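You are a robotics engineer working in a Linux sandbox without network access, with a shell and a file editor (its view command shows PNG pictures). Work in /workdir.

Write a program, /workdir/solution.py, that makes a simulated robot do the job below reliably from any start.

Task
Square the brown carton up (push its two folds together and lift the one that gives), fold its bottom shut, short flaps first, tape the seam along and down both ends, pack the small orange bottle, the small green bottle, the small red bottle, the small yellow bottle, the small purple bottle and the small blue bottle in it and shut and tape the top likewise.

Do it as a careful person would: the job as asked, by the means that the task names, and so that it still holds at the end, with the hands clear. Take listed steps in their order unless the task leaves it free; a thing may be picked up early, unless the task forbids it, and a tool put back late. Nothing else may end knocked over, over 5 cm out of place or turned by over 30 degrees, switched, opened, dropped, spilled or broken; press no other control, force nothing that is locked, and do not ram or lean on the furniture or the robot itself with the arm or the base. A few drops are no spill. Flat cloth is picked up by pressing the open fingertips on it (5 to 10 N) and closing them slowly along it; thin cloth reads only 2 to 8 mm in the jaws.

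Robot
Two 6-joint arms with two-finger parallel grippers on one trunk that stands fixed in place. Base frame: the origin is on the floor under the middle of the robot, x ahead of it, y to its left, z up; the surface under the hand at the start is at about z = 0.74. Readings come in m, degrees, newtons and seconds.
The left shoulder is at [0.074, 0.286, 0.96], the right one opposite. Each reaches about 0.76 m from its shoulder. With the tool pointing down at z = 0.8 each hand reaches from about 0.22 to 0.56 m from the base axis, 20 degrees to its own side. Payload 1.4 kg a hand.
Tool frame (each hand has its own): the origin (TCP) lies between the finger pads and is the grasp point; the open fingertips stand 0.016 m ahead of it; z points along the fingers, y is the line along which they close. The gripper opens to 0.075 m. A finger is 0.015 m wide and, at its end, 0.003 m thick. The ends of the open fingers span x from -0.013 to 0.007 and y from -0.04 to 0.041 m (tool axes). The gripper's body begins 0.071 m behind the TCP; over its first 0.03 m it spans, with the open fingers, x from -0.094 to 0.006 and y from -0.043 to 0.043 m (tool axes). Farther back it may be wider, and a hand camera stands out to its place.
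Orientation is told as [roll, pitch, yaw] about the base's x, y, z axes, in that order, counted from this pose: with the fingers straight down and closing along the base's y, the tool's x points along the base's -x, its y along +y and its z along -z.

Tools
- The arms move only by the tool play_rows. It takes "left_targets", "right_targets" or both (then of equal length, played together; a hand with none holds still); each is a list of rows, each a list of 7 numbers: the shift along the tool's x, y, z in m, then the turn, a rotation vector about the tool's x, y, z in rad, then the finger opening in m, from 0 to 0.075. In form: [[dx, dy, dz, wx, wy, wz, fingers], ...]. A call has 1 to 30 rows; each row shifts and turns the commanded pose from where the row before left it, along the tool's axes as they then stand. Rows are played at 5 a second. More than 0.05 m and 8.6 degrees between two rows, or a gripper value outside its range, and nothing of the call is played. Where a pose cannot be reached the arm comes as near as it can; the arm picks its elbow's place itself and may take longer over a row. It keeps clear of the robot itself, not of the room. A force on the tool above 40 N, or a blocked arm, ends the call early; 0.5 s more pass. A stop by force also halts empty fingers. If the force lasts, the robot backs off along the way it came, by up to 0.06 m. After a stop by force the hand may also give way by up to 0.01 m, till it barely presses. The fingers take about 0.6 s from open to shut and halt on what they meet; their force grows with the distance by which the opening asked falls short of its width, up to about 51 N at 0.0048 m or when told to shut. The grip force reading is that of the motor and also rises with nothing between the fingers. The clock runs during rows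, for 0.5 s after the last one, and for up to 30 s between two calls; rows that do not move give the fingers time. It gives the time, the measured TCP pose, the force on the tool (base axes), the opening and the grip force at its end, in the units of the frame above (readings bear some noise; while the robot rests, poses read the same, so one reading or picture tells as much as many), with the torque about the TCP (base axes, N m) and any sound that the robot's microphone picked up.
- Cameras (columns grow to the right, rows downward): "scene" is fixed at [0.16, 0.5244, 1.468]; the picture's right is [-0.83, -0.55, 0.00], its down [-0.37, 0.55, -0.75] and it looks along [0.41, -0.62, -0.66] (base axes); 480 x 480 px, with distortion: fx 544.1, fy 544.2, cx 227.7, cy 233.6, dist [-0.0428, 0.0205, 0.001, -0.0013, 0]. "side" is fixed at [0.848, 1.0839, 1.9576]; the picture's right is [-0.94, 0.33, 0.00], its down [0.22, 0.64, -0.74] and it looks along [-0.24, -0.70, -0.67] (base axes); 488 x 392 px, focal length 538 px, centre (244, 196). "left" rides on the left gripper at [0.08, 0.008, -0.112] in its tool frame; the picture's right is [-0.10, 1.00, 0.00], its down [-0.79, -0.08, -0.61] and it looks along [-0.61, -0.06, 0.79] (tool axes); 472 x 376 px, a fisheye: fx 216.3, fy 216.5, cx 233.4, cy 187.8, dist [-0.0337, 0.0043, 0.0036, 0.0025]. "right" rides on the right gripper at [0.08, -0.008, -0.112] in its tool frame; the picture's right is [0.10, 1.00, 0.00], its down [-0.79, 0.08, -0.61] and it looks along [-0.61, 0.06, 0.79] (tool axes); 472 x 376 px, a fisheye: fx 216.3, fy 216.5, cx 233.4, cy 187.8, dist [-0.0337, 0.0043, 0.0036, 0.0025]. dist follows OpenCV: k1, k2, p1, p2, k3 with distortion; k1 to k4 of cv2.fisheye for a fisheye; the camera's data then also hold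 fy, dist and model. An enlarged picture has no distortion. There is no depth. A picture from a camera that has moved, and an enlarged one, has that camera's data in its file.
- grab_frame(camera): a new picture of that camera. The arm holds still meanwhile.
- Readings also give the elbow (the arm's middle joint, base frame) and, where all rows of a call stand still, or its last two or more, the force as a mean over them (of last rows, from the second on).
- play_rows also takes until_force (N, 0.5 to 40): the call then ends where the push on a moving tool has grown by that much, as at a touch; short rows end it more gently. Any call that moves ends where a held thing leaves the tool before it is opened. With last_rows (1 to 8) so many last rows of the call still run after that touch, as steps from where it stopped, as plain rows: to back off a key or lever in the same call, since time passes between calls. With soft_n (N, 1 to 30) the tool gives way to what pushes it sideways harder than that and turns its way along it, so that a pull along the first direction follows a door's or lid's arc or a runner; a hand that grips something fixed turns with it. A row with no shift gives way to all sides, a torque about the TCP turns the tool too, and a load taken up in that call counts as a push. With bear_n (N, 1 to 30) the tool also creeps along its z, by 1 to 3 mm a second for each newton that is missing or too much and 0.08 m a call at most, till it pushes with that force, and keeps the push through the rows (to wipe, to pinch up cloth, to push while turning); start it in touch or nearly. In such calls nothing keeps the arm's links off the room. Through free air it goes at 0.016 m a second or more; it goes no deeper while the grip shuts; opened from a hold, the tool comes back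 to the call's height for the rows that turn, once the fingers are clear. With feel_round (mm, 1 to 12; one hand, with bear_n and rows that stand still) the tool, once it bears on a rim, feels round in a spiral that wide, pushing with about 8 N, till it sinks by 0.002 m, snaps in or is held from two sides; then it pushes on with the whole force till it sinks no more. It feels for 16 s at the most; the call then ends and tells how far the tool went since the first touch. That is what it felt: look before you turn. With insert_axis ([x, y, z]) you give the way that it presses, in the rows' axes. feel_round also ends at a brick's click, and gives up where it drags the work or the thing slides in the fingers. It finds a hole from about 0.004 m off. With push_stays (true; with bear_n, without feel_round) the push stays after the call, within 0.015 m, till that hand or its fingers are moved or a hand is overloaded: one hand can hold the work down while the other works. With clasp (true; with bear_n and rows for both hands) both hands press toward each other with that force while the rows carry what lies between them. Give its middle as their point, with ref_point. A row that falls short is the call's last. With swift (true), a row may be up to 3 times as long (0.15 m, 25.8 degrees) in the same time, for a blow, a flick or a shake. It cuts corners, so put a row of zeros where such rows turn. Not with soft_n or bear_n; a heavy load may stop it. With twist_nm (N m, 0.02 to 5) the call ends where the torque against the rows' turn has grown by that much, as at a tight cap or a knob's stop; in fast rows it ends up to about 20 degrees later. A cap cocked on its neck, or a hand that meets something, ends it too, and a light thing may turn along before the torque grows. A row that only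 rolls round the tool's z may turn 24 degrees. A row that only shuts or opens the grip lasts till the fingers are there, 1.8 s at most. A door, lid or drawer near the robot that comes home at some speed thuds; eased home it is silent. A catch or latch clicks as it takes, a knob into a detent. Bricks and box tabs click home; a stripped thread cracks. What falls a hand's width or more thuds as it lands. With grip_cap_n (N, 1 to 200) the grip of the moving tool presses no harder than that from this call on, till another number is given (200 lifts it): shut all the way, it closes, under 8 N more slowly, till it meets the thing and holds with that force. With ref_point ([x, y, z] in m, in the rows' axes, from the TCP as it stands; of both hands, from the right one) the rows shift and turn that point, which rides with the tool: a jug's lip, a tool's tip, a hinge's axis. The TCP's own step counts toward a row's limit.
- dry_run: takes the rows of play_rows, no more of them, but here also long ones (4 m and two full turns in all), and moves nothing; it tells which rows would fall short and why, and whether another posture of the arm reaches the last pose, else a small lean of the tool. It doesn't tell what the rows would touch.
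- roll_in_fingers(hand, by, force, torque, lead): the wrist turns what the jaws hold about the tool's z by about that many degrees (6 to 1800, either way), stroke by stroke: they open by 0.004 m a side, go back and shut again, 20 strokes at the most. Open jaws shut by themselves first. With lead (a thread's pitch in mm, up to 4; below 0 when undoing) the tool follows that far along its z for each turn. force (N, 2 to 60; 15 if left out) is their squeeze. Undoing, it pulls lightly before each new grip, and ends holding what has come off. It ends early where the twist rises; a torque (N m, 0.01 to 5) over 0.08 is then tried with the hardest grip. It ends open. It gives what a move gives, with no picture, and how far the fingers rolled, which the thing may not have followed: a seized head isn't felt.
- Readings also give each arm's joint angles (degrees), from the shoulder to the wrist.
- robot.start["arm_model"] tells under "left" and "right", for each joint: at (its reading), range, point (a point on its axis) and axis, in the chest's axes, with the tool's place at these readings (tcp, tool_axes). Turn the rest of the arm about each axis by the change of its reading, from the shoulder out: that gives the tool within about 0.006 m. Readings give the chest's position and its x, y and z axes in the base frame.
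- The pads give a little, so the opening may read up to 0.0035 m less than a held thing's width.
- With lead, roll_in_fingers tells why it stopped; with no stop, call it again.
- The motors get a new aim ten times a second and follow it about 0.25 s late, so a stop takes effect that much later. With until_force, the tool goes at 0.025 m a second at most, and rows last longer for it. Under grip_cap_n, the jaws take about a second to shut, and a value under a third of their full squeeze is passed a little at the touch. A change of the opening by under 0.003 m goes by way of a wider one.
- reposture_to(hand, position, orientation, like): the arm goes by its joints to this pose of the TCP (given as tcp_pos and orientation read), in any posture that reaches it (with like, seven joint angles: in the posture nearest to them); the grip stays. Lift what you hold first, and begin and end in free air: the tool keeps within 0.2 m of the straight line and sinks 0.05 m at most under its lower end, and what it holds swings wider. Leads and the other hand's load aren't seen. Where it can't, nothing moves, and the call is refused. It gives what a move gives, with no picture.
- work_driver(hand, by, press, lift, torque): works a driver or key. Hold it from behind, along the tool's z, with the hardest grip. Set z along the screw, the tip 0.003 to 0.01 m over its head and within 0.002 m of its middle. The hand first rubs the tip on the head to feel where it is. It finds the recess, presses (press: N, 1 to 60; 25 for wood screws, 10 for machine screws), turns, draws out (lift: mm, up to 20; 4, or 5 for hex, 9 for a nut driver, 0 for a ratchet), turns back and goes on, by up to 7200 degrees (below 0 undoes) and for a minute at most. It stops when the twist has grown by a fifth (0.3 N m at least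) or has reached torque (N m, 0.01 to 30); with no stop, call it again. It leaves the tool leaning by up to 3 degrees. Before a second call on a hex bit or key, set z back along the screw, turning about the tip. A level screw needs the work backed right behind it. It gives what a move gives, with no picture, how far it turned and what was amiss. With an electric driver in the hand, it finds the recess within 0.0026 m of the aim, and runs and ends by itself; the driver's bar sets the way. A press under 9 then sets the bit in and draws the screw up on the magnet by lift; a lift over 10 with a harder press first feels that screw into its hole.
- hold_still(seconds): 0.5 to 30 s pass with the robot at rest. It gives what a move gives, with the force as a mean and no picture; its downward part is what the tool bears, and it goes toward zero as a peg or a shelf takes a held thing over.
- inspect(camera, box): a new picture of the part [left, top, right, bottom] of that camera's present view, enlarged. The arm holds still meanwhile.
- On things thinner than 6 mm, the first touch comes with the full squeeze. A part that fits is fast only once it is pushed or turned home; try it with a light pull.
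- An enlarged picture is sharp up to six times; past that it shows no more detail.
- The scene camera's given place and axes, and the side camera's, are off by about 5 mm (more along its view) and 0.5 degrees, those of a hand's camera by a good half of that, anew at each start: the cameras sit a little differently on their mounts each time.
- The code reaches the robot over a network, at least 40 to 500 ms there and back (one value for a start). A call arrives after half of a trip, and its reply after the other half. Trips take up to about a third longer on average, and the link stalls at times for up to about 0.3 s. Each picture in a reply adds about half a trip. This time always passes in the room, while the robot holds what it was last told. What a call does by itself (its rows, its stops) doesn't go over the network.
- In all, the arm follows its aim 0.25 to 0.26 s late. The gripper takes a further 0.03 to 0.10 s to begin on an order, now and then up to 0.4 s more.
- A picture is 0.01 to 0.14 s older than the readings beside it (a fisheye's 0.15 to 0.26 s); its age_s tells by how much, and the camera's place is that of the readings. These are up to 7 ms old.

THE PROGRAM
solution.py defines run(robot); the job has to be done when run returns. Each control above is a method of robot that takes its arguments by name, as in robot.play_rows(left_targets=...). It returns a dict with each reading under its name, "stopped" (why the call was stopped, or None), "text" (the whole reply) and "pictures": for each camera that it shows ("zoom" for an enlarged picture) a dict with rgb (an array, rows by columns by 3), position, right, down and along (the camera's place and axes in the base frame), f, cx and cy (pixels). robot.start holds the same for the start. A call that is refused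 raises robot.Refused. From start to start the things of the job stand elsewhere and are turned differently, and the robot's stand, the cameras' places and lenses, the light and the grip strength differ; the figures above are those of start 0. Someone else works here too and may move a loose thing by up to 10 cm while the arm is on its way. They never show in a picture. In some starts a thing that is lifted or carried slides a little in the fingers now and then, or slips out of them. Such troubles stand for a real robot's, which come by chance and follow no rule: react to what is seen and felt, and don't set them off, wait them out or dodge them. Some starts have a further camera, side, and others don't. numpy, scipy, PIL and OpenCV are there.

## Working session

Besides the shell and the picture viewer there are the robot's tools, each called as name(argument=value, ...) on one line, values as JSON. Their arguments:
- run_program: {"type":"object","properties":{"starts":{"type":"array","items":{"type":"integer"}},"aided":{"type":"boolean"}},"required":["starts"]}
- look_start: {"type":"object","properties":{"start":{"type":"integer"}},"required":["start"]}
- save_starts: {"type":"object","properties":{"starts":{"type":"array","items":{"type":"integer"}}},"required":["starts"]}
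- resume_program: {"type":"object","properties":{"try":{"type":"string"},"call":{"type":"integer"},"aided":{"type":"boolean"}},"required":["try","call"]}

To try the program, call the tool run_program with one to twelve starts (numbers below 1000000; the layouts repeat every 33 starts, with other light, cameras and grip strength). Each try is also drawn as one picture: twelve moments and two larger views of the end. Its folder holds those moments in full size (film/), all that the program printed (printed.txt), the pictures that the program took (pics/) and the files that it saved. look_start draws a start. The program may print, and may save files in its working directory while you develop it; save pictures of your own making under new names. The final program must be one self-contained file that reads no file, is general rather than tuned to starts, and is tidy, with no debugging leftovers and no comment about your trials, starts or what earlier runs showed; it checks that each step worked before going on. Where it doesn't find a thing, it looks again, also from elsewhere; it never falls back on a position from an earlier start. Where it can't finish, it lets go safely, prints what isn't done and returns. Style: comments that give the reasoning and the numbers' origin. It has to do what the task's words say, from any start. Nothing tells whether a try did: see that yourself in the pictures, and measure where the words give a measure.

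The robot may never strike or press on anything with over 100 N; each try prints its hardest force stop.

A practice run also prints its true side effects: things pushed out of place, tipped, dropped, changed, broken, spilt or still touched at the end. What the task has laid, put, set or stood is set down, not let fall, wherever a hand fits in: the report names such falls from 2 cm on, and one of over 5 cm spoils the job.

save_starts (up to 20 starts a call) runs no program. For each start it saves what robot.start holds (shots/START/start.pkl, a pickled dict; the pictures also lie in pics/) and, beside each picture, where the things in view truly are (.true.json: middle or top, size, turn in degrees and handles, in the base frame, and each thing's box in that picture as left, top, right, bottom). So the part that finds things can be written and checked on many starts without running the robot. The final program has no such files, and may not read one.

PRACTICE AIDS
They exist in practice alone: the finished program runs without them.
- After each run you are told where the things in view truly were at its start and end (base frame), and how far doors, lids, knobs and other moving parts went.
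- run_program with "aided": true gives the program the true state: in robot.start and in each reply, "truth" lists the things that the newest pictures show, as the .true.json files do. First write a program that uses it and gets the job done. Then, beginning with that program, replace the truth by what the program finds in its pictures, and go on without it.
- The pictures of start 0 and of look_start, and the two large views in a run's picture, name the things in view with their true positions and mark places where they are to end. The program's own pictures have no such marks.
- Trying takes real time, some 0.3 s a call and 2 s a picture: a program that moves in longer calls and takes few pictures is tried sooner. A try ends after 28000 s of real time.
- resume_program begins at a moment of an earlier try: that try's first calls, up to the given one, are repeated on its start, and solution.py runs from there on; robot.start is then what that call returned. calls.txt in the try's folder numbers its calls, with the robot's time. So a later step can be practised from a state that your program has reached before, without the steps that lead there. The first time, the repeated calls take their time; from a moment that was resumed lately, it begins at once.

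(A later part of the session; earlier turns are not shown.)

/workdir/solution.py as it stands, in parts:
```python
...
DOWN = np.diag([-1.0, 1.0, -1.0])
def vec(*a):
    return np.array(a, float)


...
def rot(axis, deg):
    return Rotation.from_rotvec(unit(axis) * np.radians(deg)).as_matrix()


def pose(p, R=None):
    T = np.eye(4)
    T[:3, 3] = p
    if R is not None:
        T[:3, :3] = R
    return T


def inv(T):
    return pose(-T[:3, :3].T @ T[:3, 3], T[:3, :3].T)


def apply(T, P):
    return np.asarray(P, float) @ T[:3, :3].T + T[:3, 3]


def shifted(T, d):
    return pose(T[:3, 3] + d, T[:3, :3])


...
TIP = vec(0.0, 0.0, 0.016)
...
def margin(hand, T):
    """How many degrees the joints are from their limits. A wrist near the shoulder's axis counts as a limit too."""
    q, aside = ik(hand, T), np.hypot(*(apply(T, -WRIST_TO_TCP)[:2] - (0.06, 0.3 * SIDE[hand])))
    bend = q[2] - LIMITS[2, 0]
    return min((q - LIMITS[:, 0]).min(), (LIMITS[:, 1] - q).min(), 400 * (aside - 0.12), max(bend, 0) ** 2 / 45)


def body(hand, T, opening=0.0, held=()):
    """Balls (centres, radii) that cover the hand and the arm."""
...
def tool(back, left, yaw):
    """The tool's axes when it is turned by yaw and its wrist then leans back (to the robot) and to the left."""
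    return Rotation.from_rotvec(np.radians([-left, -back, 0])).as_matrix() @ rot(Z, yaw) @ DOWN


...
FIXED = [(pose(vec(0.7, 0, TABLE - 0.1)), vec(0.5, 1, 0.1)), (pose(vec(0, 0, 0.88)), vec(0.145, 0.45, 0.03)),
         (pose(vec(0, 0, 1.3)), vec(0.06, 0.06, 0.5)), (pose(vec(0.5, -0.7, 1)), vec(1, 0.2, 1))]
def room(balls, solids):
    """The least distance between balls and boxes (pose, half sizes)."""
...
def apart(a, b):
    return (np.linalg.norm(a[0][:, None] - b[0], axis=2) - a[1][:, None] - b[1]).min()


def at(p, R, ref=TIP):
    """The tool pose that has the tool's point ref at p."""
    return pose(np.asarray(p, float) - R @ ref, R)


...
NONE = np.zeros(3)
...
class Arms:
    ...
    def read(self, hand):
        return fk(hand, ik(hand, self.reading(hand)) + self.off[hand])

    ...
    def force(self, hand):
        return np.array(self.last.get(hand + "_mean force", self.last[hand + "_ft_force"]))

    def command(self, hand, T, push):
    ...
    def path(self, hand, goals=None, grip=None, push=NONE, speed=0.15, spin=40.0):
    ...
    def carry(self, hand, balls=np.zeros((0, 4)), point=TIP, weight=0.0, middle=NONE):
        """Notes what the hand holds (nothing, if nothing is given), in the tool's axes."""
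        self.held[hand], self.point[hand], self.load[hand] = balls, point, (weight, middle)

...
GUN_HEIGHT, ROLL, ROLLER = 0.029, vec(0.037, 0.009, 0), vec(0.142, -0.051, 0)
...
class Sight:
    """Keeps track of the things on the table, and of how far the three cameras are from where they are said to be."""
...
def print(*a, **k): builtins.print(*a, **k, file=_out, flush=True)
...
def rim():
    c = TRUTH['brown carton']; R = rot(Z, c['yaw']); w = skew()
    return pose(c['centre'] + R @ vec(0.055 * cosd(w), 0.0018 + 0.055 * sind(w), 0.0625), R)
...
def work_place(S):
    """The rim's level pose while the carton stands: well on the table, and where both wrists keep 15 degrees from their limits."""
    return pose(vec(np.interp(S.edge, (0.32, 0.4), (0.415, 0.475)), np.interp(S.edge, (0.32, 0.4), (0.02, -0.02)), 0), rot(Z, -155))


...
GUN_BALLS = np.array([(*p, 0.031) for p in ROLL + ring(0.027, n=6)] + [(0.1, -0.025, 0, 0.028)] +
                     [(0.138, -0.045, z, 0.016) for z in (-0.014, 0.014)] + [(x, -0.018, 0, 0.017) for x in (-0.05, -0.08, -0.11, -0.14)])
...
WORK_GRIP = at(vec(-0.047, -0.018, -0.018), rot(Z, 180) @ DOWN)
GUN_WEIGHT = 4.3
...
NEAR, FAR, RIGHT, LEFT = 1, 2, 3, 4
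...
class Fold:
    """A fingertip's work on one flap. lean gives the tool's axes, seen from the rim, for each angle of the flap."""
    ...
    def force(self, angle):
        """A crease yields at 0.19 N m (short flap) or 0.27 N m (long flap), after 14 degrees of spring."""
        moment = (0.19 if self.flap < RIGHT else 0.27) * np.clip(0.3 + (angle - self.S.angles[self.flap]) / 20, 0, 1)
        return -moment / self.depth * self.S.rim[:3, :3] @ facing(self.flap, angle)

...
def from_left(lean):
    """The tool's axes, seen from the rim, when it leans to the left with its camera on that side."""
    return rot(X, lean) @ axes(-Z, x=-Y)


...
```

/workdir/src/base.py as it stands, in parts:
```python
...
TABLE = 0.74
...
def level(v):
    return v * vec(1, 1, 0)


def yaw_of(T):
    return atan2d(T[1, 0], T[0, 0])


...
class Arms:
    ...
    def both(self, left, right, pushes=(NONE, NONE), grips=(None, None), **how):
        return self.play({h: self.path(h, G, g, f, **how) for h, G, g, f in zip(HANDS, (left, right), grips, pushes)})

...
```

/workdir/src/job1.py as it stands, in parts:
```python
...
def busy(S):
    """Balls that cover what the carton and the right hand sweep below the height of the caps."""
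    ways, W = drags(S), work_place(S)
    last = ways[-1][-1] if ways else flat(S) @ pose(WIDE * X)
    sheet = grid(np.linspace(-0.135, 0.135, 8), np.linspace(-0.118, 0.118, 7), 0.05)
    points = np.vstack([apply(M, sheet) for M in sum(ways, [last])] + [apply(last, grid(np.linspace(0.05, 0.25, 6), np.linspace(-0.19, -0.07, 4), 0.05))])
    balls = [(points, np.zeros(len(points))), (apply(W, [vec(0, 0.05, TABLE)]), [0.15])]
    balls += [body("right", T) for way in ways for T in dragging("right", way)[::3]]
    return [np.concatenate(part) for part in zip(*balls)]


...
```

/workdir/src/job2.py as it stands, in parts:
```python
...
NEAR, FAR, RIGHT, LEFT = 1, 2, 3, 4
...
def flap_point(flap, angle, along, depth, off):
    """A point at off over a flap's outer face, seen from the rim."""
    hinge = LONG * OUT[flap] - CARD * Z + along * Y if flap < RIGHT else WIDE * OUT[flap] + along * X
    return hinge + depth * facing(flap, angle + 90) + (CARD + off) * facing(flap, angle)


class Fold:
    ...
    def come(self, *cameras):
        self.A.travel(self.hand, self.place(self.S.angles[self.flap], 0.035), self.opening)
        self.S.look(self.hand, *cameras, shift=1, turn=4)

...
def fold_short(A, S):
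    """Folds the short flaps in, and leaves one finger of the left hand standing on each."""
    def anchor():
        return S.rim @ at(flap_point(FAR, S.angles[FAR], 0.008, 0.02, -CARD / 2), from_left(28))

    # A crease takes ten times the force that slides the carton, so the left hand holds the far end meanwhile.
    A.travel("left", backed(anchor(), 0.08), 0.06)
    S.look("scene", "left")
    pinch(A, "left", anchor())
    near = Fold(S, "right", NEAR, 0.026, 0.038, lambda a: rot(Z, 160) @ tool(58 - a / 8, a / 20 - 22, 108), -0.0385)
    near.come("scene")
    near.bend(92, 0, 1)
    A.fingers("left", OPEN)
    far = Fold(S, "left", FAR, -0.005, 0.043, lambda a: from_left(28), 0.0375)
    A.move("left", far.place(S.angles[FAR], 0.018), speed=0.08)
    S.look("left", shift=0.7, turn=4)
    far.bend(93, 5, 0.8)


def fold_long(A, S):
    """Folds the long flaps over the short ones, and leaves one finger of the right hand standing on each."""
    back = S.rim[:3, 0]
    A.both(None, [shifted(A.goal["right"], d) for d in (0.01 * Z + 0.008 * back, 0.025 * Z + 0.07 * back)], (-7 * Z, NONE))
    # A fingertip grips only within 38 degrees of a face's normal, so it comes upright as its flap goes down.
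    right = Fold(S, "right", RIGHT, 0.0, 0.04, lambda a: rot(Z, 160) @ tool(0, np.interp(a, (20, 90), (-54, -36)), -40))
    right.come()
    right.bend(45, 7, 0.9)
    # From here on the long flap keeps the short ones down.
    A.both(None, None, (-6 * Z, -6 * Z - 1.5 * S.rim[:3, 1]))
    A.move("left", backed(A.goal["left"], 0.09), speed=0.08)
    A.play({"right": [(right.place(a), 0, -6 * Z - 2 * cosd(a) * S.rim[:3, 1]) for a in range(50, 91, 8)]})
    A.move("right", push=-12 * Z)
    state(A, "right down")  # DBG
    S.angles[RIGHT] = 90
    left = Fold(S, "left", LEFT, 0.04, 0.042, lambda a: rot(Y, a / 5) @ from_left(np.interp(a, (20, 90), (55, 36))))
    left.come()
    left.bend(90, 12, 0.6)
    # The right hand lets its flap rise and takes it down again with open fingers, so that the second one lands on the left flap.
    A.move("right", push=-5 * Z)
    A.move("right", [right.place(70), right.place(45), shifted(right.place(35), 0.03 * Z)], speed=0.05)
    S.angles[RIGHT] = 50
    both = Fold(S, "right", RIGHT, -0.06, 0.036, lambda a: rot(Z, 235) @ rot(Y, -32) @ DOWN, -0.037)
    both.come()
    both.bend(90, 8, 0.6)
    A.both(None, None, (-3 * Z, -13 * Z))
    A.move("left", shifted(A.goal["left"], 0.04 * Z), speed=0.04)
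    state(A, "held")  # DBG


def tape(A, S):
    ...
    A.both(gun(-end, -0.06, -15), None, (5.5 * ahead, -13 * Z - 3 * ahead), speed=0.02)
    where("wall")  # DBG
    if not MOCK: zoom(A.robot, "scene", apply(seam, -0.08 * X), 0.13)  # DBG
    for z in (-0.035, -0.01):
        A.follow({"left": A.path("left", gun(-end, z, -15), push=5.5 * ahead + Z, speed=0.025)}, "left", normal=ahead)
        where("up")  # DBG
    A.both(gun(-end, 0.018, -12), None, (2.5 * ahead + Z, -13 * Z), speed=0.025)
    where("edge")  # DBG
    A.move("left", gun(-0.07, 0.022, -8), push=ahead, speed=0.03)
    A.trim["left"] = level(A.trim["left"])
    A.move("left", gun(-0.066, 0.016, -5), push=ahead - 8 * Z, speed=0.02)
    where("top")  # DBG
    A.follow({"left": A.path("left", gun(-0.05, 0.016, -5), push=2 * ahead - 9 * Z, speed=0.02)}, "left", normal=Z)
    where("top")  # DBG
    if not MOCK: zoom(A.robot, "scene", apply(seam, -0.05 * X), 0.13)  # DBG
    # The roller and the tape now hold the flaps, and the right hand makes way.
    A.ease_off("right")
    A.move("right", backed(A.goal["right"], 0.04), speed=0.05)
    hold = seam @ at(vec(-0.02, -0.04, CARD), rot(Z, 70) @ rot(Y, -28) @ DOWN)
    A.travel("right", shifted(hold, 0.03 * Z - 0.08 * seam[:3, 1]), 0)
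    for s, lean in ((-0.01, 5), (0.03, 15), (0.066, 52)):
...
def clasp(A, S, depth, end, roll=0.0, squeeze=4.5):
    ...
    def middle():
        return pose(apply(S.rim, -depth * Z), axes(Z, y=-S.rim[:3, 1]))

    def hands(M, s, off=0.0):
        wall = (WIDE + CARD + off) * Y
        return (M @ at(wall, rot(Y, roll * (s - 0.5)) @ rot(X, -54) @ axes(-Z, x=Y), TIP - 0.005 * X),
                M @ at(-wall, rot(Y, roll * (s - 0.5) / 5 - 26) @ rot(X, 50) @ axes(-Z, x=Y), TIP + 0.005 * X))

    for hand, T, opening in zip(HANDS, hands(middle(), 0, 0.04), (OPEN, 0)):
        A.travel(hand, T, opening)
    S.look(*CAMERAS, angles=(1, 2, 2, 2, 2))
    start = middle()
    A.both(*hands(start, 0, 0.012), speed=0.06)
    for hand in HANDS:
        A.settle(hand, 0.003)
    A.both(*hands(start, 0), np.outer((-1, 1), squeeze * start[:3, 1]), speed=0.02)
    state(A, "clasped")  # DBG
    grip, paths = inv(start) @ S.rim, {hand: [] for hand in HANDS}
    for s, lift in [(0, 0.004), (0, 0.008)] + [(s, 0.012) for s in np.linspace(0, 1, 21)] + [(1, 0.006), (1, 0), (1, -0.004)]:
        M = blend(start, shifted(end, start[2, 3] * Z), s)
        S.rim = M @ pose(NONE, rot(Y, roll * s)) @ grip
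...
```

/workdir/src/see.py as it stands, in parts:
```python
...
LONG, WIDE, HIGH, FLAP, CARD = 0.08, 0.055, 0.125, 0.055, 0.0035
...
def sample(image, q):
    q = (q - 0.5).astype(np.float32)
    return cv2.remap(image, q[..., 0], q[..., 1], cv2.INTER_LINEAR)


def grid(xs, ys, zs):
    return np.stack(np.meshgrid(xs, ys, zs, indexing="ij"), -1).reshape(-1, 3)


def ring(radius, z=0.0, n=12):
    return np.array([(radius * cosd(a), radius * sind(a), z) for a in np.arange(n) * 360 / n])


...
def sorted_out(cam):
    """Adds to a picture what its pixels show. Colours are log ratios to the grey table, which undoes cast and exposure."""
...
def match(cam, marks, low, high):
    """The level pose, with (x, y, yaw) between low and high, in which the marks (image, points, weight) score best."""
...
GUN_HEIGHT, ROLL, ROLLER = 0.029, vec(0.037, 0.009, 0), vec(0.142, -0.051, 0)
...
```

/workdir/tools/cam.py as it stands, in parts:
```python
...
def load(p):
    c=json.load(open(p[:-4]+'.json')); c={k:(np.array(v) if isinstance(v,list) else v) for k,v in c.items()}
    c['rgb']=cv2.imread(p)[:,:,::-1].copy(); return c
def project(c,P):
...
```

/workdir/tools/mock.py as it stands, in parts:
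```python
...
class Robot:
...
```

```bash
cd /workdir/tools; cat > off.py <<'E'
"""offline: the program's names with a stand-in robot"""
import os,sys,pickle
sys.path.insert(0,'/workdir/tools')
from mock import Robot
os.chdir('/tmp'); exec(compile(open('/workdir/solution.py').read(),'solution.py','exec'))
MOCK=True
A=Arms(Robot(3)); S=Sight(A); S.edge=.3; S.angles[0]=90
def place(edge,z): S.edge=edge; S.rim=shifted(work_place(S),z*Z)
def cmd(h,T,f): A.goal[h]=T; A.lead[h]=np.zeros(6); A.twist=0; return A.command(h,T,f)
E
cat > h.py <<'E'
exec(open('/workdir/tools/off.py').read())
place(.3,.8685)
for az,lean in ((235,32),(235,37),(245,32),(245,37),(255,32)):
    R=Fold(S,'right',RIGHT,-.06,.036,lambda a:rot(Z,az)@rot(Y,-lean)@DOWN,-.037)
    Rs=[body('right',cmd('right',R.place(a),f),.074) for a,f in ((50,NONE),(70,R.force(70)),(90,-13*Z))]; tw=A.twist
    o=[]
    for along,ly,lx in ((.04,18,36),(.055,18,36),(.04,30,30),(.05,30,30),(.05,20,45)):
        L=Fold(S,'left',LEFT,along,.042,lambda a:rot(Y,ly)@from_left(lx))
        A.carry('left'); B=body('left',cmd('left',L.place(90),-8*Z)); o.append([round(apart(B,r)*1000) for r in Rs])
    seam=S.rim@pose(NONE,rot(Z,180)); ah=seam[:3,0]; g=WORK_GRIP
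    A.carry("left", np.c_[apply(inv(g), GUN_BALLS[:, :3]), GUN_BALLS[:, 3]],apply(inv(g), ROLLER), weight=GUN_WEIGHT, middle=apply(inv(g), 0.02 * X))
    gun=lambda s,z,l: seam @ at(vec(s, 0, z), rot(Y, l) @ np.column_stack([-Z, -X, Y]), ROLLER) @ WORK_GRIP
    t=[]
    for T,f in ((gun(-.0955,-.06,-15),5.5*ah),(gun(-.066,.016,-5),ah-8*Z),(gun(-.05,.016,-5),2*ah-9*Z),(gun(-.055,.016,-14),2*ah-9*Z)):
        t.append((round(1000*apart(body('left',cmd('left',T,f),0),Rs[2])),round(1000*apart(body('left',T,.022,A.held['left']),body('right',R.place(90),.074))),round(A.twist)))
    print(az,lean,'tw',round(tw),'f2',apply(inv(S.rim)@R.place(90),TIP+.037*Y).round(3),*o,*t)
for back,left,yaw in ((58,-22,108),(52,-30,108),(55,-35,115),(52,-22,108)):
    N=Fold(S,'right',NEAR,.026,.038,lambda a: rot(Z, 160) @ tool(back,left,yaw), -0.0385)
    print(back,left,yaw,[(round(1000*room(body('right',N.place(0,o),.075),FIXED[1:])),round(margin('right',N.place(0,o)))) for o in (.035,.02,0)],N.lean(0).T.round(2).tolist())
E
python3 h.py
```

```text
235 32 tw 13 f2 [-0.002 -0.027  0.006] [14, 1, 16] [24, 15, 26] [28, 16, 24] [37, 25, 30] [33, 20, 32] (70, 84, 13) (58, 15, 8) (55, 13, 10) (79, 24, 11)
235 37 tw 15 f2 [-0.002 -0.027  0.006] [12, 0, 12] [24, 12, 25] [28, 16, 22] [36, 23, 29] [33, 15, 29] (64, 83, 13) (57, 25, 8) (49, 19, 10) (79, 29, 11)
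245 32 tw 12 f2 [ 0.005 -0.016  0.006] [13, 1, 12] [25, 13, 25] [30, 17, 26] [38, 27, 34] [35, 14, 29] (77, 89, 13) (68, 23, 8) (65, 19, 10) (91, 27, 11)
245 37 tw 13 f2 [ 0.005 -0.016  0.006] [13, -4, 10] [25, 10, 22] [30, 15, 27] [38, 24, 34] [36, 13, 30] (77, 93, 13) (68, 33, 8) (66, 17, 10) (90, 26, 11)
255 32 tw 11 f2 [ 0.01  -0.004  0.006] [13, -5, 10] [24, 9, 23] [31, 16, 28] [40, 25, 34] [38, 15, 30] (84, 90, 13) (78, 32, 8) (74, 18, 10) (99, 24, 11)
58 -22 108 [(6, 15), (13, 17), (22, 20)] [[0.01, 1.0, -0.04], [0.47, -0.04, -0.88], [-0.88, -0.01, -0.47]]
52 -30 108 [(15, 12), (27, 14), (38, 18)] [[-0.07, 0.98, -0.18], [0.52, -0.12, -0.85], [-0.85, -0.15, -0.5]]
55 -35 115 [(4, 7), (12, 9), (20, 13)] [[-0.16, 0.98, -0.12], [0.43, -0.04, -0.9], [-0.89, -0.2, -0.42]]
52 -22 108 [(16, 18), (29, 20), (41, 23)] [[-0.0, 1.0, -0.07], [0.55, -0.06, -0.83], [-0.83, -0.04, -0.55]]
```

```bash
cd /workdir; cat > tools/ed.py <<'E'
def ed(name, *pairs):
    p='/workdir/src/'+name; s=open(p).read()
    for a,b in zip(pairs[::2],pairs[1::2]):
        assert a in s, a
        s=s.replace(a,b)
    open(p,'w').write(s)
E
cd tools; python3 - <<'E'
from ed import ed
ed('job2.py',
'tool(58 - a / 8, a / 20 - 22, 108)','tool(54 - a / 10, a / 20 - 22, 108)',
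'self.place(self.S.angles[self.flap], 0.035)','shifted(self.place(self.S.angles[self.flap], 0.028), 0.01 * Z)',
'RIGHT, 0.0, 0.04,','RIGHT, 0.015, 0.04,',
'LEFT, 0.04, 0.042, lambda a: rot(Y, a / 5) @ from_left(np.interp(a, (20, 90), (55, 36)))','LEFT, 0.047, 0.042, lambda a: rot(Y, 0.31 * a) @ from_left(np.interp(a, (20, 90), (55, 31)))',
'rot(Z, 235) @ rot(Y, -32)','rot(Z, 238) @ rot(Y, -34)',
'gun(-0.07, 0.022, -8)','gun(-0.07, 0.022, -12)','gun(-0.066, 0.016, -5)','gun(-0.066, 0.016, -10)','gun(-0.05, 0.016, -5)','gun(-0.052, 0.016, -10)',
'''        wall = (WIDE + CARD + off) * Y
        return (M @ at(wall,''','''        wall = (WIDE + CARD + off) * Y
        return (M @ at(wall + off * Z,''','M @ at(-wall, rot(Y, roll * (s - 0.5) / 5 - 26) @ rot(X, 50)','M @ at(off * Z - wall, rot(Y, roll * (s - 0.5) / 5 - 24) @ rot(X, 48)',
'hands(middle(), 0, 0.04)','hands(middle(), 0, 0.03)','A.both(*hands(start, 0, 0.012), speed=0.06)','A.both(*(shifted(T, -0.01 * Z) for T in hands(start, 0, 0.01)), speed=0.06)')
ed('job1.py','[0.15])]','[0.158])]')
E
./dev; SKIP=1 ./mm 2 7
```

```text
   call 0 after 0survey: arms, plate, things [ 250. -117. 1000.]
   call 0 after 0survey: arms, plate, things [ 545. -117. 1000.]
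   call 0 after 0survey: arms, plate, things [ 511.  -93. 1000.]
   parted 101 10 7fold_long fold 74
   parted 102 12 7fold_long fold 90
   parted 114 8 7fold_long fold 90
   twist 126 19 8tape lifted
   stow (-0.055, -0.031) [-7.5  7.5] -20 [-5.   2.5] 1
   stow (-0.055, 0.031) [ 2.5 10. ] 80 [0. 5.] 6
   stow (0.055, -0.031) [-7.5 -2.5] -20 [-5.  0.] 4
   stow (0.055, 0.031) [10.  -7.5] 20 [7.5 2.5] 4
   stow (0, -0.031) [-7.5  0. ] -20 [-5.  0.] 4
   call 293 after down: arms, plate, things [ 536.    6. 1000.]
   call 295 after gripped blue: arms, plate, things [ 525.    6. 1000.]
   stow (0, 0.027) [10.   2.5] 80 [7.5 2.5] 10
   parted 357 10 12fold_long fold 90
   parted 368 9 12fold_long fold 90
   parted 369 11 12fold_long fold 90
   twist 381 19 13tape lifted
0surv(21 12) 1make(41 31) 2jump(99 99) 5read(27 17) 6fold(19 17) 7fold(26 24) 8tape(18 13) 9turn(9 31) 10pac(21 11) 11fol(32 17) 12fol(32 24) 13tap(15 17) 14ret(21 17)
mock 2 ok 869 s 383 calls, cpu 96
   call 73 after down: arms, plate, things [544.  31. -12.]
   limit left [ 25.  57. -47.  87.  73. -36.] 6fold_short 6fold_short
   limit left [ 26.  58. -41.  86.  73. -36.] 6fold_short 6fold_short
   limit left [ 27.  62. -29.  82.  73. -35.] 6fold_short 6fold_short
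   limit left [ 28.  65. -23.  78.  74. -34.] 6fold_short 6fold_short
   limit left [ 28.  65. -23.  78.  74. -34.] 6fold_short ready 1
   limit left [ 28.  65. -23.  78.  74. -34.] 6fold_short ready 1
   limit left [ 28.  65. -23.  78.  74. -34.] 6fold_short fold 25
   limit left [ 28.  65. -23.  78.  74. -34.] 6fold_short fold 51
   limit left [ 28.  65. -23.  78.  74. -34.] 6fold_short fold 76
   limit left [ 28.  65. -23.  78.  74. -34.] 6fold_short fold 92
   limit left [ 28.  63. -13.  80.  74. -33.] 6fold_short fold 92
   limit left [ 29.  61.  -0.  82.  74. -33.] 6fold_short fold 92
   parted 135 14 7fold_long fold 74
   parted 136 12 7fold_long fold 90
   parted 148 9 7fold_long fold 90
   twist 160 17 8tape lifted
   twist 161 17 8tape wall [-0.096  0.    -0.06 ]
   twist 162 17 8tape up [-0.096  0.    -0.035]
   parted 165 11 8tape edge [-0.096  0.     0.018]
   stow (-0.055, -0.031) [-10.  10.] 80 [-7.5  5. ] 5
   stow (-0.055, 0.031) [ 2.5 10. ] 80 [0.  7.5] 0
   limit right [ 33.  61.  11.  96.  79. -72.] 10pack down
   limit right [ 31.  59.  16.  93.  80. -70.] 10pack down
   stow (0.055, -0.031) [-7.5 -2.5] -20 [-5.  0.] 4
   call 287 after down: arms, plate, things [ 564.    8. 1000.]
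   call 289 after gripped yellow: arms, plate, things [ 560.    9. 1000.]
   stow (0.055, 0.031) [10.  -7.5] 20 [7.5 2.5] 4
   stow (0, -0.031) [-7.5  2.5] -20 [-5.   2.5] 4
   call 327 after down: arms, plate, things [ 572.    9. 1000.]
   call 329 after gripped blue: arms, plate, things [ 569.   10. 1000.]
   stow (0, 0.027) [5. 5.] 80 [2.5 5. ] 9
   parted 391 9 12fold_long fold 74
   parted 392 10 12fold_long fold 90
   parted 404 11 12fold_long fold 90
   twist 416 19 13tape lifted
   twist 417 17 13tape wall [-0.095 -0.    -0.06 ]
   twist 418 17 13tape up [-0.096  0.    -0.035]
   parted 419 7 13tape up [-0.096  0.    -0.01 ]
   parted 420 10 13tape edge [-0.096  0.     0.018]
0surv(99 99) 1make(39 24) 2jump(99 99) 5read(34 17) 6fold(0 17) 7fold(18 1) 8tape(5 0) 9turn(22 9) 10pac(21 6) 11fol(0 18) 12fol(31 17) 13tap(15 13) 14ret(21 18)
mock 7 ok 943 s 416 calls, cpu 122
```

```bash
cd /workdir/tools; cat > h.py <<'E'
exec(open('/workdir/tools/off.py').read())
def m(h,T,f=NONE): return int(min(margin(h,T),margin(h,cmd(h,T,f))))
for x,y,yaw in ((.475,-.02,-155),(.475,0,-155),(.475,0,-165),(.475,.02,-165),(.47,.0,-172),(.44,.005,-155),(.44,.02,-162)):
    S.rim=pose(vec(x,y,.92),rot(Z,yaw)); A.carry('left')
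    o=[]
    for ly,lx in ((0,28),(0,36),(10,30),(18,30)):
        F=Fold(S,'left',FAR,-.003,.043,lambda a:rot(Y,ly)@from_left(lx),.0375)
        o.append((m('left',S.rim @ at(flap_point(FAR,0, 0.004, 0.02, -CARD / 2), F.lean(0))),m('left',F.place(0,.018)),m('left',F.place(90))))
    R=Fold(S, "right", RIGHT, 0.015, 0.04, lambda a: rot(Z, 160) @ tool(0, np.interp(a, (20, 90), (-54, -36)), -40))
    R2=Fold(S, "right", RIGHT, 0.005, 0.04, lambda a: rot(Z, 160) @ tool(10, np.interp(a, (20, 90), (-54, -40)), -40))
    B=Fold(S,'right',RIGHT,-.06,.036,lambda a:rot(Z,238)@rot(Y,-34)@DOWN,-.037)
    r=[[m('right',F.place(a,off),f) for a,off,f in ((a0,.028,NONE),(60,0,NONE),(90,0,-13*Z))] for F,a0 in ((R,0),(R2,0),(B,50))]
    seam=S.rim@pose(NONE,rot(Z,180)); ah=seam[:3,0]; g=WORK_GRIP
    r.append(m('right',shifted(seam @ at(vec(-0.02, -0.04, CARD), rot(Z, 70) @ rot(Y, -28) @ DOWN),.03*Z)))
    A.carry("left", np.c_[apply(inv(g), GUN_BALLS[:, :3]), GUN_BALLS[:, 3]],apply(inv(g), ROLLER), weight=GUN_WEIGHT, middle=apply(inv(g), 0.02 * X))
    gun=lambda s,z,l: seam @ at(vec(s, 0, z), rot(Y, l) @ np.column_stack([-Z, -X, Y]), ROLLER) @ WORK_GRIP
    t=[m('left',T,f) for T,f in ((gun(-.125,-.06,-15),NONE),(gun(.1,.008,52),2*ah-3*Z),(gun(.0955,-.09,54),-6*ah),(gun(.115,-.09,45),NONE),(gun(.155,-.095,15),NONE))]
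    print(x,y,yaw,*o,'R',*r,'T',t)
E
python3 h.py
```

```text
0.475 -0.02 -155 (-42, -31, 32) (11, 16, 47) (14, 23, 46) (36, 43, 55) R [7, 23, 23] [31, 43, 41] [4, 17, 20] 9 T [32, 3, 20, 24, 33]
0.475 0 -155 (-24, -13, 33) (18, 24, 48) (23, 32, 48) (44, 45, 56) R [11, 25, 24] [34, 45, 41] [-3, 9, 16] 8 T [32, 4, 21, 26, 31]
0.475 0 -165 (-67, -52, 28) (-8, 3, 42) (9, 19, 46) (36, 42, 56) R [35, 42, 35] [38, 45, 44] [17, 25, 26] 18 T [26, -93, -56, -43, 22]
0.475 0.02 -165 (-51, -36, 30) (2, 8, 42) (17, 27, 47) (42, 43, 57) R [36, 43, 35] [39, 42, 42] [10, 16, 21] 17 T [23, -89, -51, -38, 20]
0.47 0.0 -172 (-88, -71, 25) (-35, -18, 37) (3, 13, 44) (32, 40, 56) R [37, 39, 39] [42, 36, 36] [29, 35, 32] 25 T [23, -154, -117, -103, 17]
0.44 0.005 -155 (20, 22, 39) (39, 37, 52) (40, 39, 52) (49, 49, 59) R [22, 33, 31] [35, 46, 47] [21, 28, 27] 16 T [28, 26, 20, 26, 31]
0.44 0.02 -162 (13, 17, 37) (33, 31, 49) (38, 37, 51) (49, 49, 60) R [35, 45, 38] [38, 44, 44] [27, 33, 30] 22 T [21, 8, 14, 20, 23]
```

```bash
cd /workdir/tools; cat > h.py <<'E'
exec(open('/workdir/tools/off.py').read())
def m(h,T,f=NONE): return int(min(margin(h,T),margin(h,cmd(h,T,f))))
for back,end,yaw,along in ((0,-36,-40,.015),(8,-40,-40,.01),(8,-40,-60,.01),(8,-44,-50,.01),(5,-42,-70,.01),(8,-44,-50,0),(8,-48,-40,.01)):
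  o=[]
  for edge in (.3,.4):
    place(edge,.92)
    R=Fold(S, "right", RIGHT, along, 0.04, lambda a: rot(Z, 160) @ tool(back*(1-a/90), np.interp(a, (20, 90), (-54, end)), yaw))
    L=Fold(S, "left", LEFT, 0.047, 0.042, lambda a: rot(Y, 0.31 * a) @ from_left(np.interp(a, (20, 90), (55, 31))))
    o.append([m('right',R.place(a,off),f) for a,off,f in ((0,.028,NONE),(60,0,NONE),(90,0,-12*Z))])
  ap=[round(1000*apart(body('right',cmd('right',R.place(90),-12*Z-.6*level(L.force(a)))),body('left',cmd('left',L.place(a),L.force(a))))) for a in (20,45,60,75,90)]
  cmd('right',R.place(90),-12*Z)
  print(back,end,yaw,along,*o,ap,round(A.twist))
E
python3 h.py
```

```text
0 -36 -40 0.015 [30, 39, 35] [7, 23, 23] [56, 32, 17, 13, 6] 11
8 -40 -40 0.01 [35, 45, 38] [27, 30, 25] [62, 40, 25, 19, 13] 11
8 -40 -60 0.01 [35, 35, 35] [30, 33, 27] [46, 27, 15, 9, -5] 12
8 -44 -50 0.01 [35, 42, 42] [28, 33, 29] [59, 40, 26, 20, 9] 12
5 -42 -70 0.01 [34, 25, 25] [25, 33, 30] [48, 31, 22, 11, 1] 13
8 -44 -50 0 [35, 42, 41] [27, 31, 27] [55, 41, 26, 22, 8] 12
8 -48 -40 0.01 [35, 40, 42] [27, 33, 31] [72, 58, 41, 33, 30] 12
```

```bash
cd /workdir/tools; python3 - <<'E'
from ed import ed
ed('job2.py',
'RIGHT, 0.015, 0.04, lambda a: rot(Z, 160) @ tool(0, np.interp(a, (20, 90), (-54, -36)), -40)','RIGHT, 0.01, 0.04, lambda a: rot(Z, 160) @ tool(8 - a / 11, a / 13 - 54, -40)',
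'-CARD / 2), from_left(28))','-CARD / 2), far.lean(0))',
'''    far = Fold(S, "left", FAR, -0.005, 0.043, lambda a: from_left(28), 0.0375)
''','',
'''    def anchor():
''','''    far = Fold(S, "left", FAR, -0.002, 0.043, lambda a: rot(Y, 8 - a / 11) @ from_left(32 - a / 22), 0.0375)

    def anchor():
''')
E
./dev 10; SKIP=1 ./mm 2 7
```

```text
   call 0 after 0survey: arms, plate, things [ 250. -117. 1000.]
   call 0 after 0survey: arms, plate, things [ 545. -117. 1000.]
   call 0 after 0survey: arms, plate, things [ 511.  -93. 1000.]
   parted 114 8 7fold_long fold 90
   twist 126 19 8tape lifted
0surv(21 12) 1make(41 31) 2jump(99 99) 5read(27 17) 6fold(36 17) 7fold(25 23) 8tape(18 13) 9turn(9 31)
mock 2 ok 398 s 171 calls, cpu 44
   call 73 after down: arms, plate, things [544.  31. -12.]
   parted 147 9 7fold_long fold 90
   twist 159 17 8tape lifted
   twist 160 17 8tape wall [-0.096  0.    -0.06 ]
   twist 161 17 8tape up [-0.096  0.    -0.035]
   parted 164 11 8tape edge [-0.096  0.     0.018]
0surv(99 99) 1make(39 24) 2jump(99 99) 5read(34 17) 6fold(17 17) 7fold(16 1) 8tape(5 0) 9turn(22 9)
mock 7 ok 465 s 203 calls, cpu 60
```

resume_program(try="044_start2", call=148, aided=true)

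```text
start 2: the program ran to its end; ended at 374 s after 20 calls; force stops 0; side effects: none; picture: runs/045_start2/film.png
truly, at the start (base frame, m): brown carton middle [0.439, 0.024, 0.742], turned -16.0 degrees; small orange bottle middle [0.37, -0.221, 0.793], turned -96.0 degrees; brown carton inside top [0.424, -0.03, 0.798], turned -16.0 degrees; small green bottle middle [0.451, -0.28, 0.793], turned 164.0 degrees; small red bottle middle [0.532, -0.175, 0.793], turned -165.0 degrees; small yellow bottle middle [0.561, -0.367, 0.793], turned 27.0 degrees; small purple bottle middle [0.321, -0.143, 0.793], turned 124.0 degrees; small blue bottle middle [0.359, -0.426, 0.793], turned -112.0 degrees; brown carton left bottom flap middle [0.391, -0.053, 0.748], turned to 0.0 degrees (shut 90.0, open 0.0); brown carton left wall middle [0.415, 0.031, 0.748], turned to 2.0 degrees (shut 90.0, open 0.0); brown carton front bottom flap middle [0.414, -0.063, 0.742], turned to 0.0 degrees (shut 90.0, open 0.0); brown carton left top flap middle [0.44, 0.114, 0.748], turned to 0.0 degrees (shut 90.0, open 0.0); brown carton front top flap middle [0.465, 0.111, 0.742], turned to 0.0 degrees (shut 90.0, open 0.0); brown carton back bottom flap middle [0.52, -0.094, 0.749], turned to 0.0 degrees (shut 90.0, open 0.0); brown carton back wall middle [0.545, -0.007, 0.749], turned to 178.0 degrees (shut 90.0, open 0.0); brown carton back top flap middle [0.57, 0.081, 0.749], turned to 0.0 degrees (shut 90.0, open 0.0)
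truly, at the end (base frame, m): brown carton middle [0.377, 0.084, 0.858], turned -155.0 degrees; small orange bottle middle [0.359, -0.322, 0.793], turned -114.0 degrees; brown carton inside top [0.402, 0.032, 0.915], turned -155.0 degrees; small green bottle middle [0.451, -0.28, 0.793], turned 164.0 degrees; small red bottle middle [0.524, -0.228, 0.793], turned -171.0 degrees; small yellow bottle middle [0.561, -0.367, 0.793], turned 27.0 degrees; small purple bottle middle [0.298, -0.282, 0.793], turned 97.0 degrees; small blue bottle middle [0.359, -0.426, 0.793], turned -112.0 degrees; brown carton right bottom flap middle [0.328, -0.002, 0.945], turned to 0.2 degrees (shut 90.0, open 0.0); brown carton back bottom flap middle [0.429, -0.021, 0.949], turned to -6.3 degrees (shut 90.0, open 0.0); blue tape gun middle [0.49, 0.267, 0.769], turned -5.0 degrees; brown carton front bottom flap middle [0.377, 0.084, 0.949], turned to -0.4 degrees (shut 90.0, open 0.0); brown carton right wall middle [0.328, -0.002, 0.858], turned to 90.7 degrees (shut 90.0, open 0.0); brown carton back wall middle [0.427, -0.018, 0.858], turned to 89.3 degrees (shut 90.0, open 0.0); brown carton left bottom flap middle [0.476, 0.067, 0.945], turned to 0.0 degrees (shut 90.0, open 0.0); brown carton front top flap middle [0.378, 0.083, 0.768], turned to 1.0 degrees (shut 90.0, open 0.0)
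truly, parts that move: brown carton left bottom flap turns from 90 (shut) to 0 (open) degrees: 0 at the start, 0 to 0 on the way, 0 at the end; brown carton left wall turns from 90 (shut) to 0 (open) degrees: 2 at the start, 2 to 135 on the way, 90.7 at the end; brown carton front bottom flap turns from 90 (shut) to 0 (open) degrees: 0 at the start, -0.4 to 0.4 on the way, -0.4 at the end; brown carton left top flap turns from 90 (shut) to 0 (open) degrees: 0 at the start, -0.1 to 0.5 on the way, -0.1 at the end; brown carton front top flap turns from 90 (shut) to 0 (open) degrees: 0 at the start, 0 to 1 on the way, 1 at the end; brown carton back bottom flap turns from 90 (shut) to 0 (open) degrees: 0 at the start, -49.3 to 13.5 on the way, -6.3 at the end; brown carton back wall turns from 90 (shut) to 0 (open) degrees: 178 at the start, 45 to 178 on the way, 89.3 at the end; brown carton back top flap turns from 90 (shut) to 0 (open) degrees: 0 at the start, -0.2 to 0.1 on the way, 0.1 at the end
```

```bash
cd /workdir; tools/o 45 2
```

```text
== 5ready_gun @149 t=350
TROUBLE the tape gun could not be gripped
end #164 | l e(-3 -1 -2; 0 1 -1) F(-1.7 .2 -.2) w59.6 | r e(3 1 5; 0 -1 0) F(.7 .7 -.2) w49.6 | C [.377 .084 .858] y-155 t90 bB-6 W91
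```

```bash
cd /workdir; ls runs/045_start2/pics | tail -30; tools/show 6 3 472
```

```text
187_left.json
187_left.png
188_scene.json
188_scene.png
190_left.json
190_left.png
191_scene.json
191_scene.png
193_left.json
193_left.png
194_scene.json
194_scene.png
196_left.json
196_left.png
197_scene.json
197_scene.png
199_left.json
199_left.png
200_scene.json
200_scene.png
201_scene.json
201_scene.png
202_zoom.json
202_zoom.png
203_left.json
203_left.png
204_right.json
204_right.png
```

View /workdir/v/a.png

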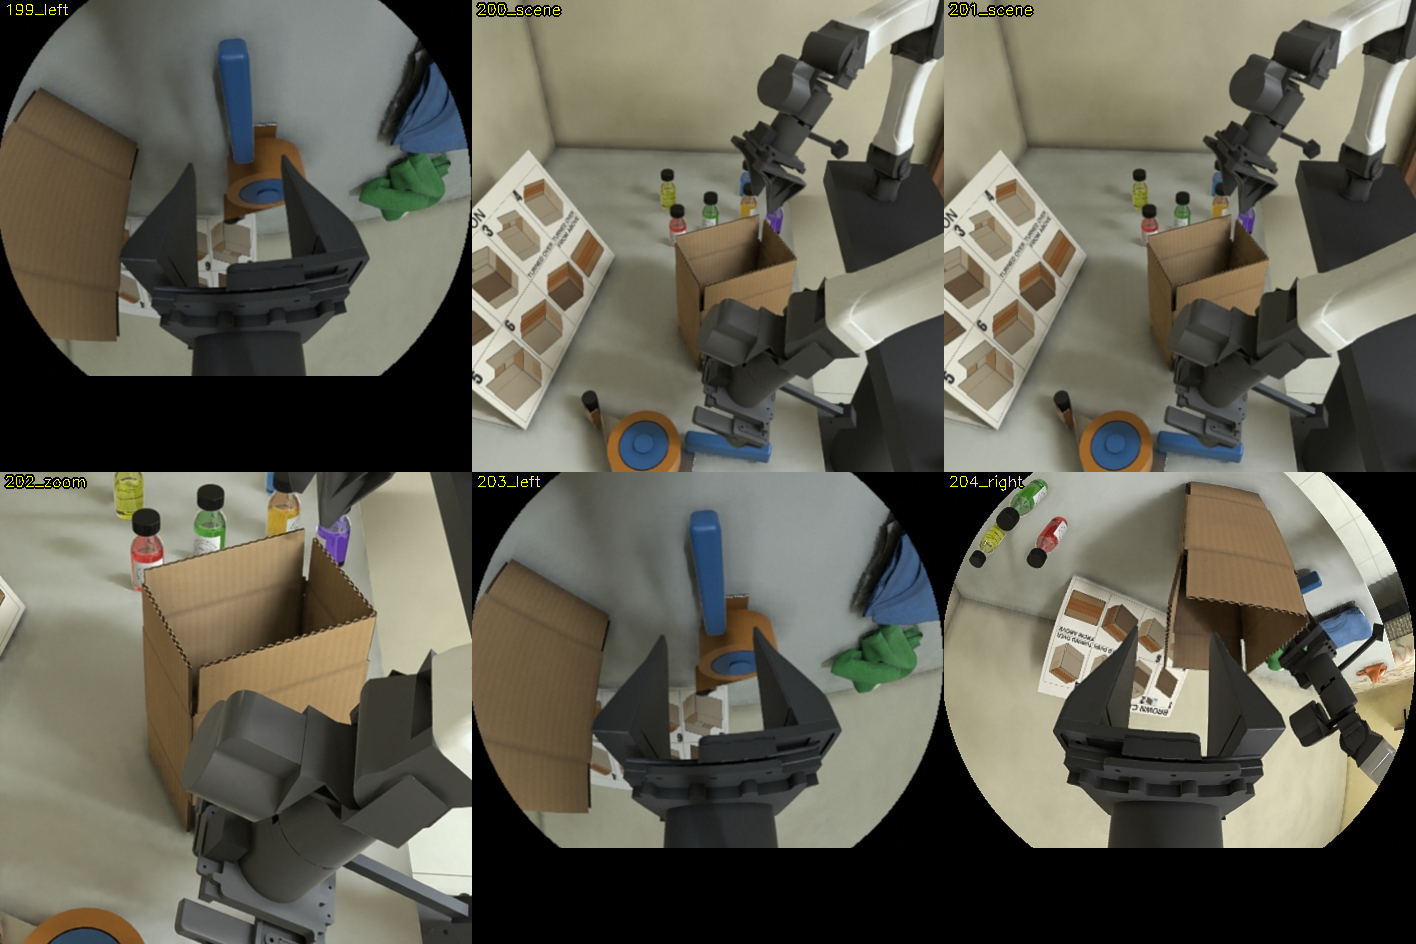

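```bash
cd /workdir/tools; cat cam.py | head -20; cat > h.py <<'E'
exec(open('/workdir/tools/off.py').read())
from cam import load
import glob,json
def gun2(cam):
    along = np.linspace(-0.151, -0.028, 8)
    marks = [("blue", ROLL + ring(0.033, 0.025), 0.2), ("tape", ROLL + np.vstack([ring(0.043, 0.025), ring(0.051, 0.025)]), 0.3),
             ("blue", grid(along, (-0.026, -0.01), (-0.012, 0.012)), 0.5), ("blue", np.vstack([grid(along, (-0.035, -0.001), 0), grid(-0.158, np.linspace(-0.024, -0.012, 6), 0.012)]), -0.15)]
    marks = [(image, P + (TABLE + GUN_HEIGHT) * Z) + (w,) for image, P, w in marks]
    G, score = match(cam, [(image, P - ROLL, weight) for image, P, weight in marks], (0.22, 0.05, -60), (0.8, 0.6, 120))
    G=G @ pose((TABLE + GUN_HEIGHT) * Z - ROLL)
    return G,score,[float(sample(cam[i],project(cam,apply(G,P-(TABLE+GUN_HEIGHT)*Z))[None]).mean().round(2)) for i,P,w in marks],marks
ims=[]
for f in ['/workdir/runs/045_start2/pics/199_left.png','/workdir/runs/045_start2/pics/200_scene.png']+sorted(glob.glob('/workdir/runs/037_start26/pics/*left.png'))[:1]+sorted(glob.glob('/workdir/runs/034_start26/pics/*left.png'))[:2]:
    c=load(f); cam=sorted_out(c); G,s,parts,marks=gun2(cam); print(f[14:],G[:3,3],round(yaw_of(G),1),round(s,2),parts)
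    im=np.uint8(np.dstack([cam['blue'],cam['tape'],cam['tape']])*120+cam['rgb'][:,:,::-1]*.5).copy()
    for i,P,w in marks:
        for q in project(cam,apply(G,P-(TABLE+GUN_HEIGHT)*Z)): cv2.circle(im,q.astype(int),1,(0,255,0) if w>0 else (0,0,255),-1)
    ims.append(cv2.resize(im,(472,376)))
cv2.imwrite('/workdir/v/a.png',np.hstack(ims[:1]+ims[2:4]))
E
python3 h.py; grep -h "blue tape gun'" /workdir/runs/03[47]_start26/out.txt | cut -c1-200
```

```text
import json,cv2,numpy as np
def load(p):
    c=json.load(open(p[:-4]+'.json')); c={k:(np.array(v) if isinstance(v,list) else v) for k,v in c.items()}
    c['rgb']=cv2.imread(p)[:,:,::-1].copy(); return c
def project(c,P):
    P=np.asarray(P,float); d=P-c['position']
    x,y,z=d@c['right'],d@c['down'],d@c['along']
    m=c.get('model')
    if m=='fisheye':
        r=np.hypot(x,y); th=np.arctan2(r,z); k=c['dist']
        s=th*(1+k[0]*th**2+k[1]*th**4+k[2]*th**6+k[3]*th**8)/np.maximum(r,1e-9); a,b=x*s,y*s
    else:
        a,b=x/z,y/z
        if m=='radial':
            k1,k2,p1,p2,k3=c['dist']; r2=a*a+b*b; s=1+k1*r2+k2*r2**2+k3*r2**3
            a,b=a*s+2*p1*a*b+p2*(r2+2*a*a), b*s+p1*(r2+2*b*b)+2*p2*a*b
    return np.stack([c['f']*a+c['cx'],c.get('fy',c['f'])*b+c['cy']],-1)
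def rect(c,o,u,v,ur,vr,res,grid=0.01):
    U,V=np.meshgrid(np.arange(ur[0],ur[1],res),np.arange(vr[1],vr[0],-res))
    P=np.array(o)+U[...,None]*np.array(u)+V[...,None]*np.array(v)
045_start2/pics/199_left.png [0.4906 0.2705 0.769 ] -5.2 0.62 [0.3400000035762787, 0.30000001192092896, 1.0, 0.27000001072883606]
045_start2/pics/200_scene.png [0.4921 0.266  0.769 ] -4.1 0.74 [0.9700000286102295, 0.6499999761581421, 0.7200000286102295, 0.07999999821186066]
037_start26/pics/224_left.png [0.5787 0.3356 0.769 ] 64.2 0.83 [0.9300000071525574, 0.6800000071525574, 0.8700000047683716, 0.0]
034_start26/pics/196_left.png [0.6451 0.2654 0.769 ] 27.7 0.21 [0.0, 0.0, 0.46000000834465027, 0.10000000149011612]
{'name': 'blue tape gun', 'centre': [0.576, 0.338, 0.769], 'size': [0.307, 0.125, 0.058], 'yaw': 63.0, 'tilt': 0, 'foot_top_z': [0.74, 0.798], 'handles': [[0.548, 0.247, 0.769]]}
```

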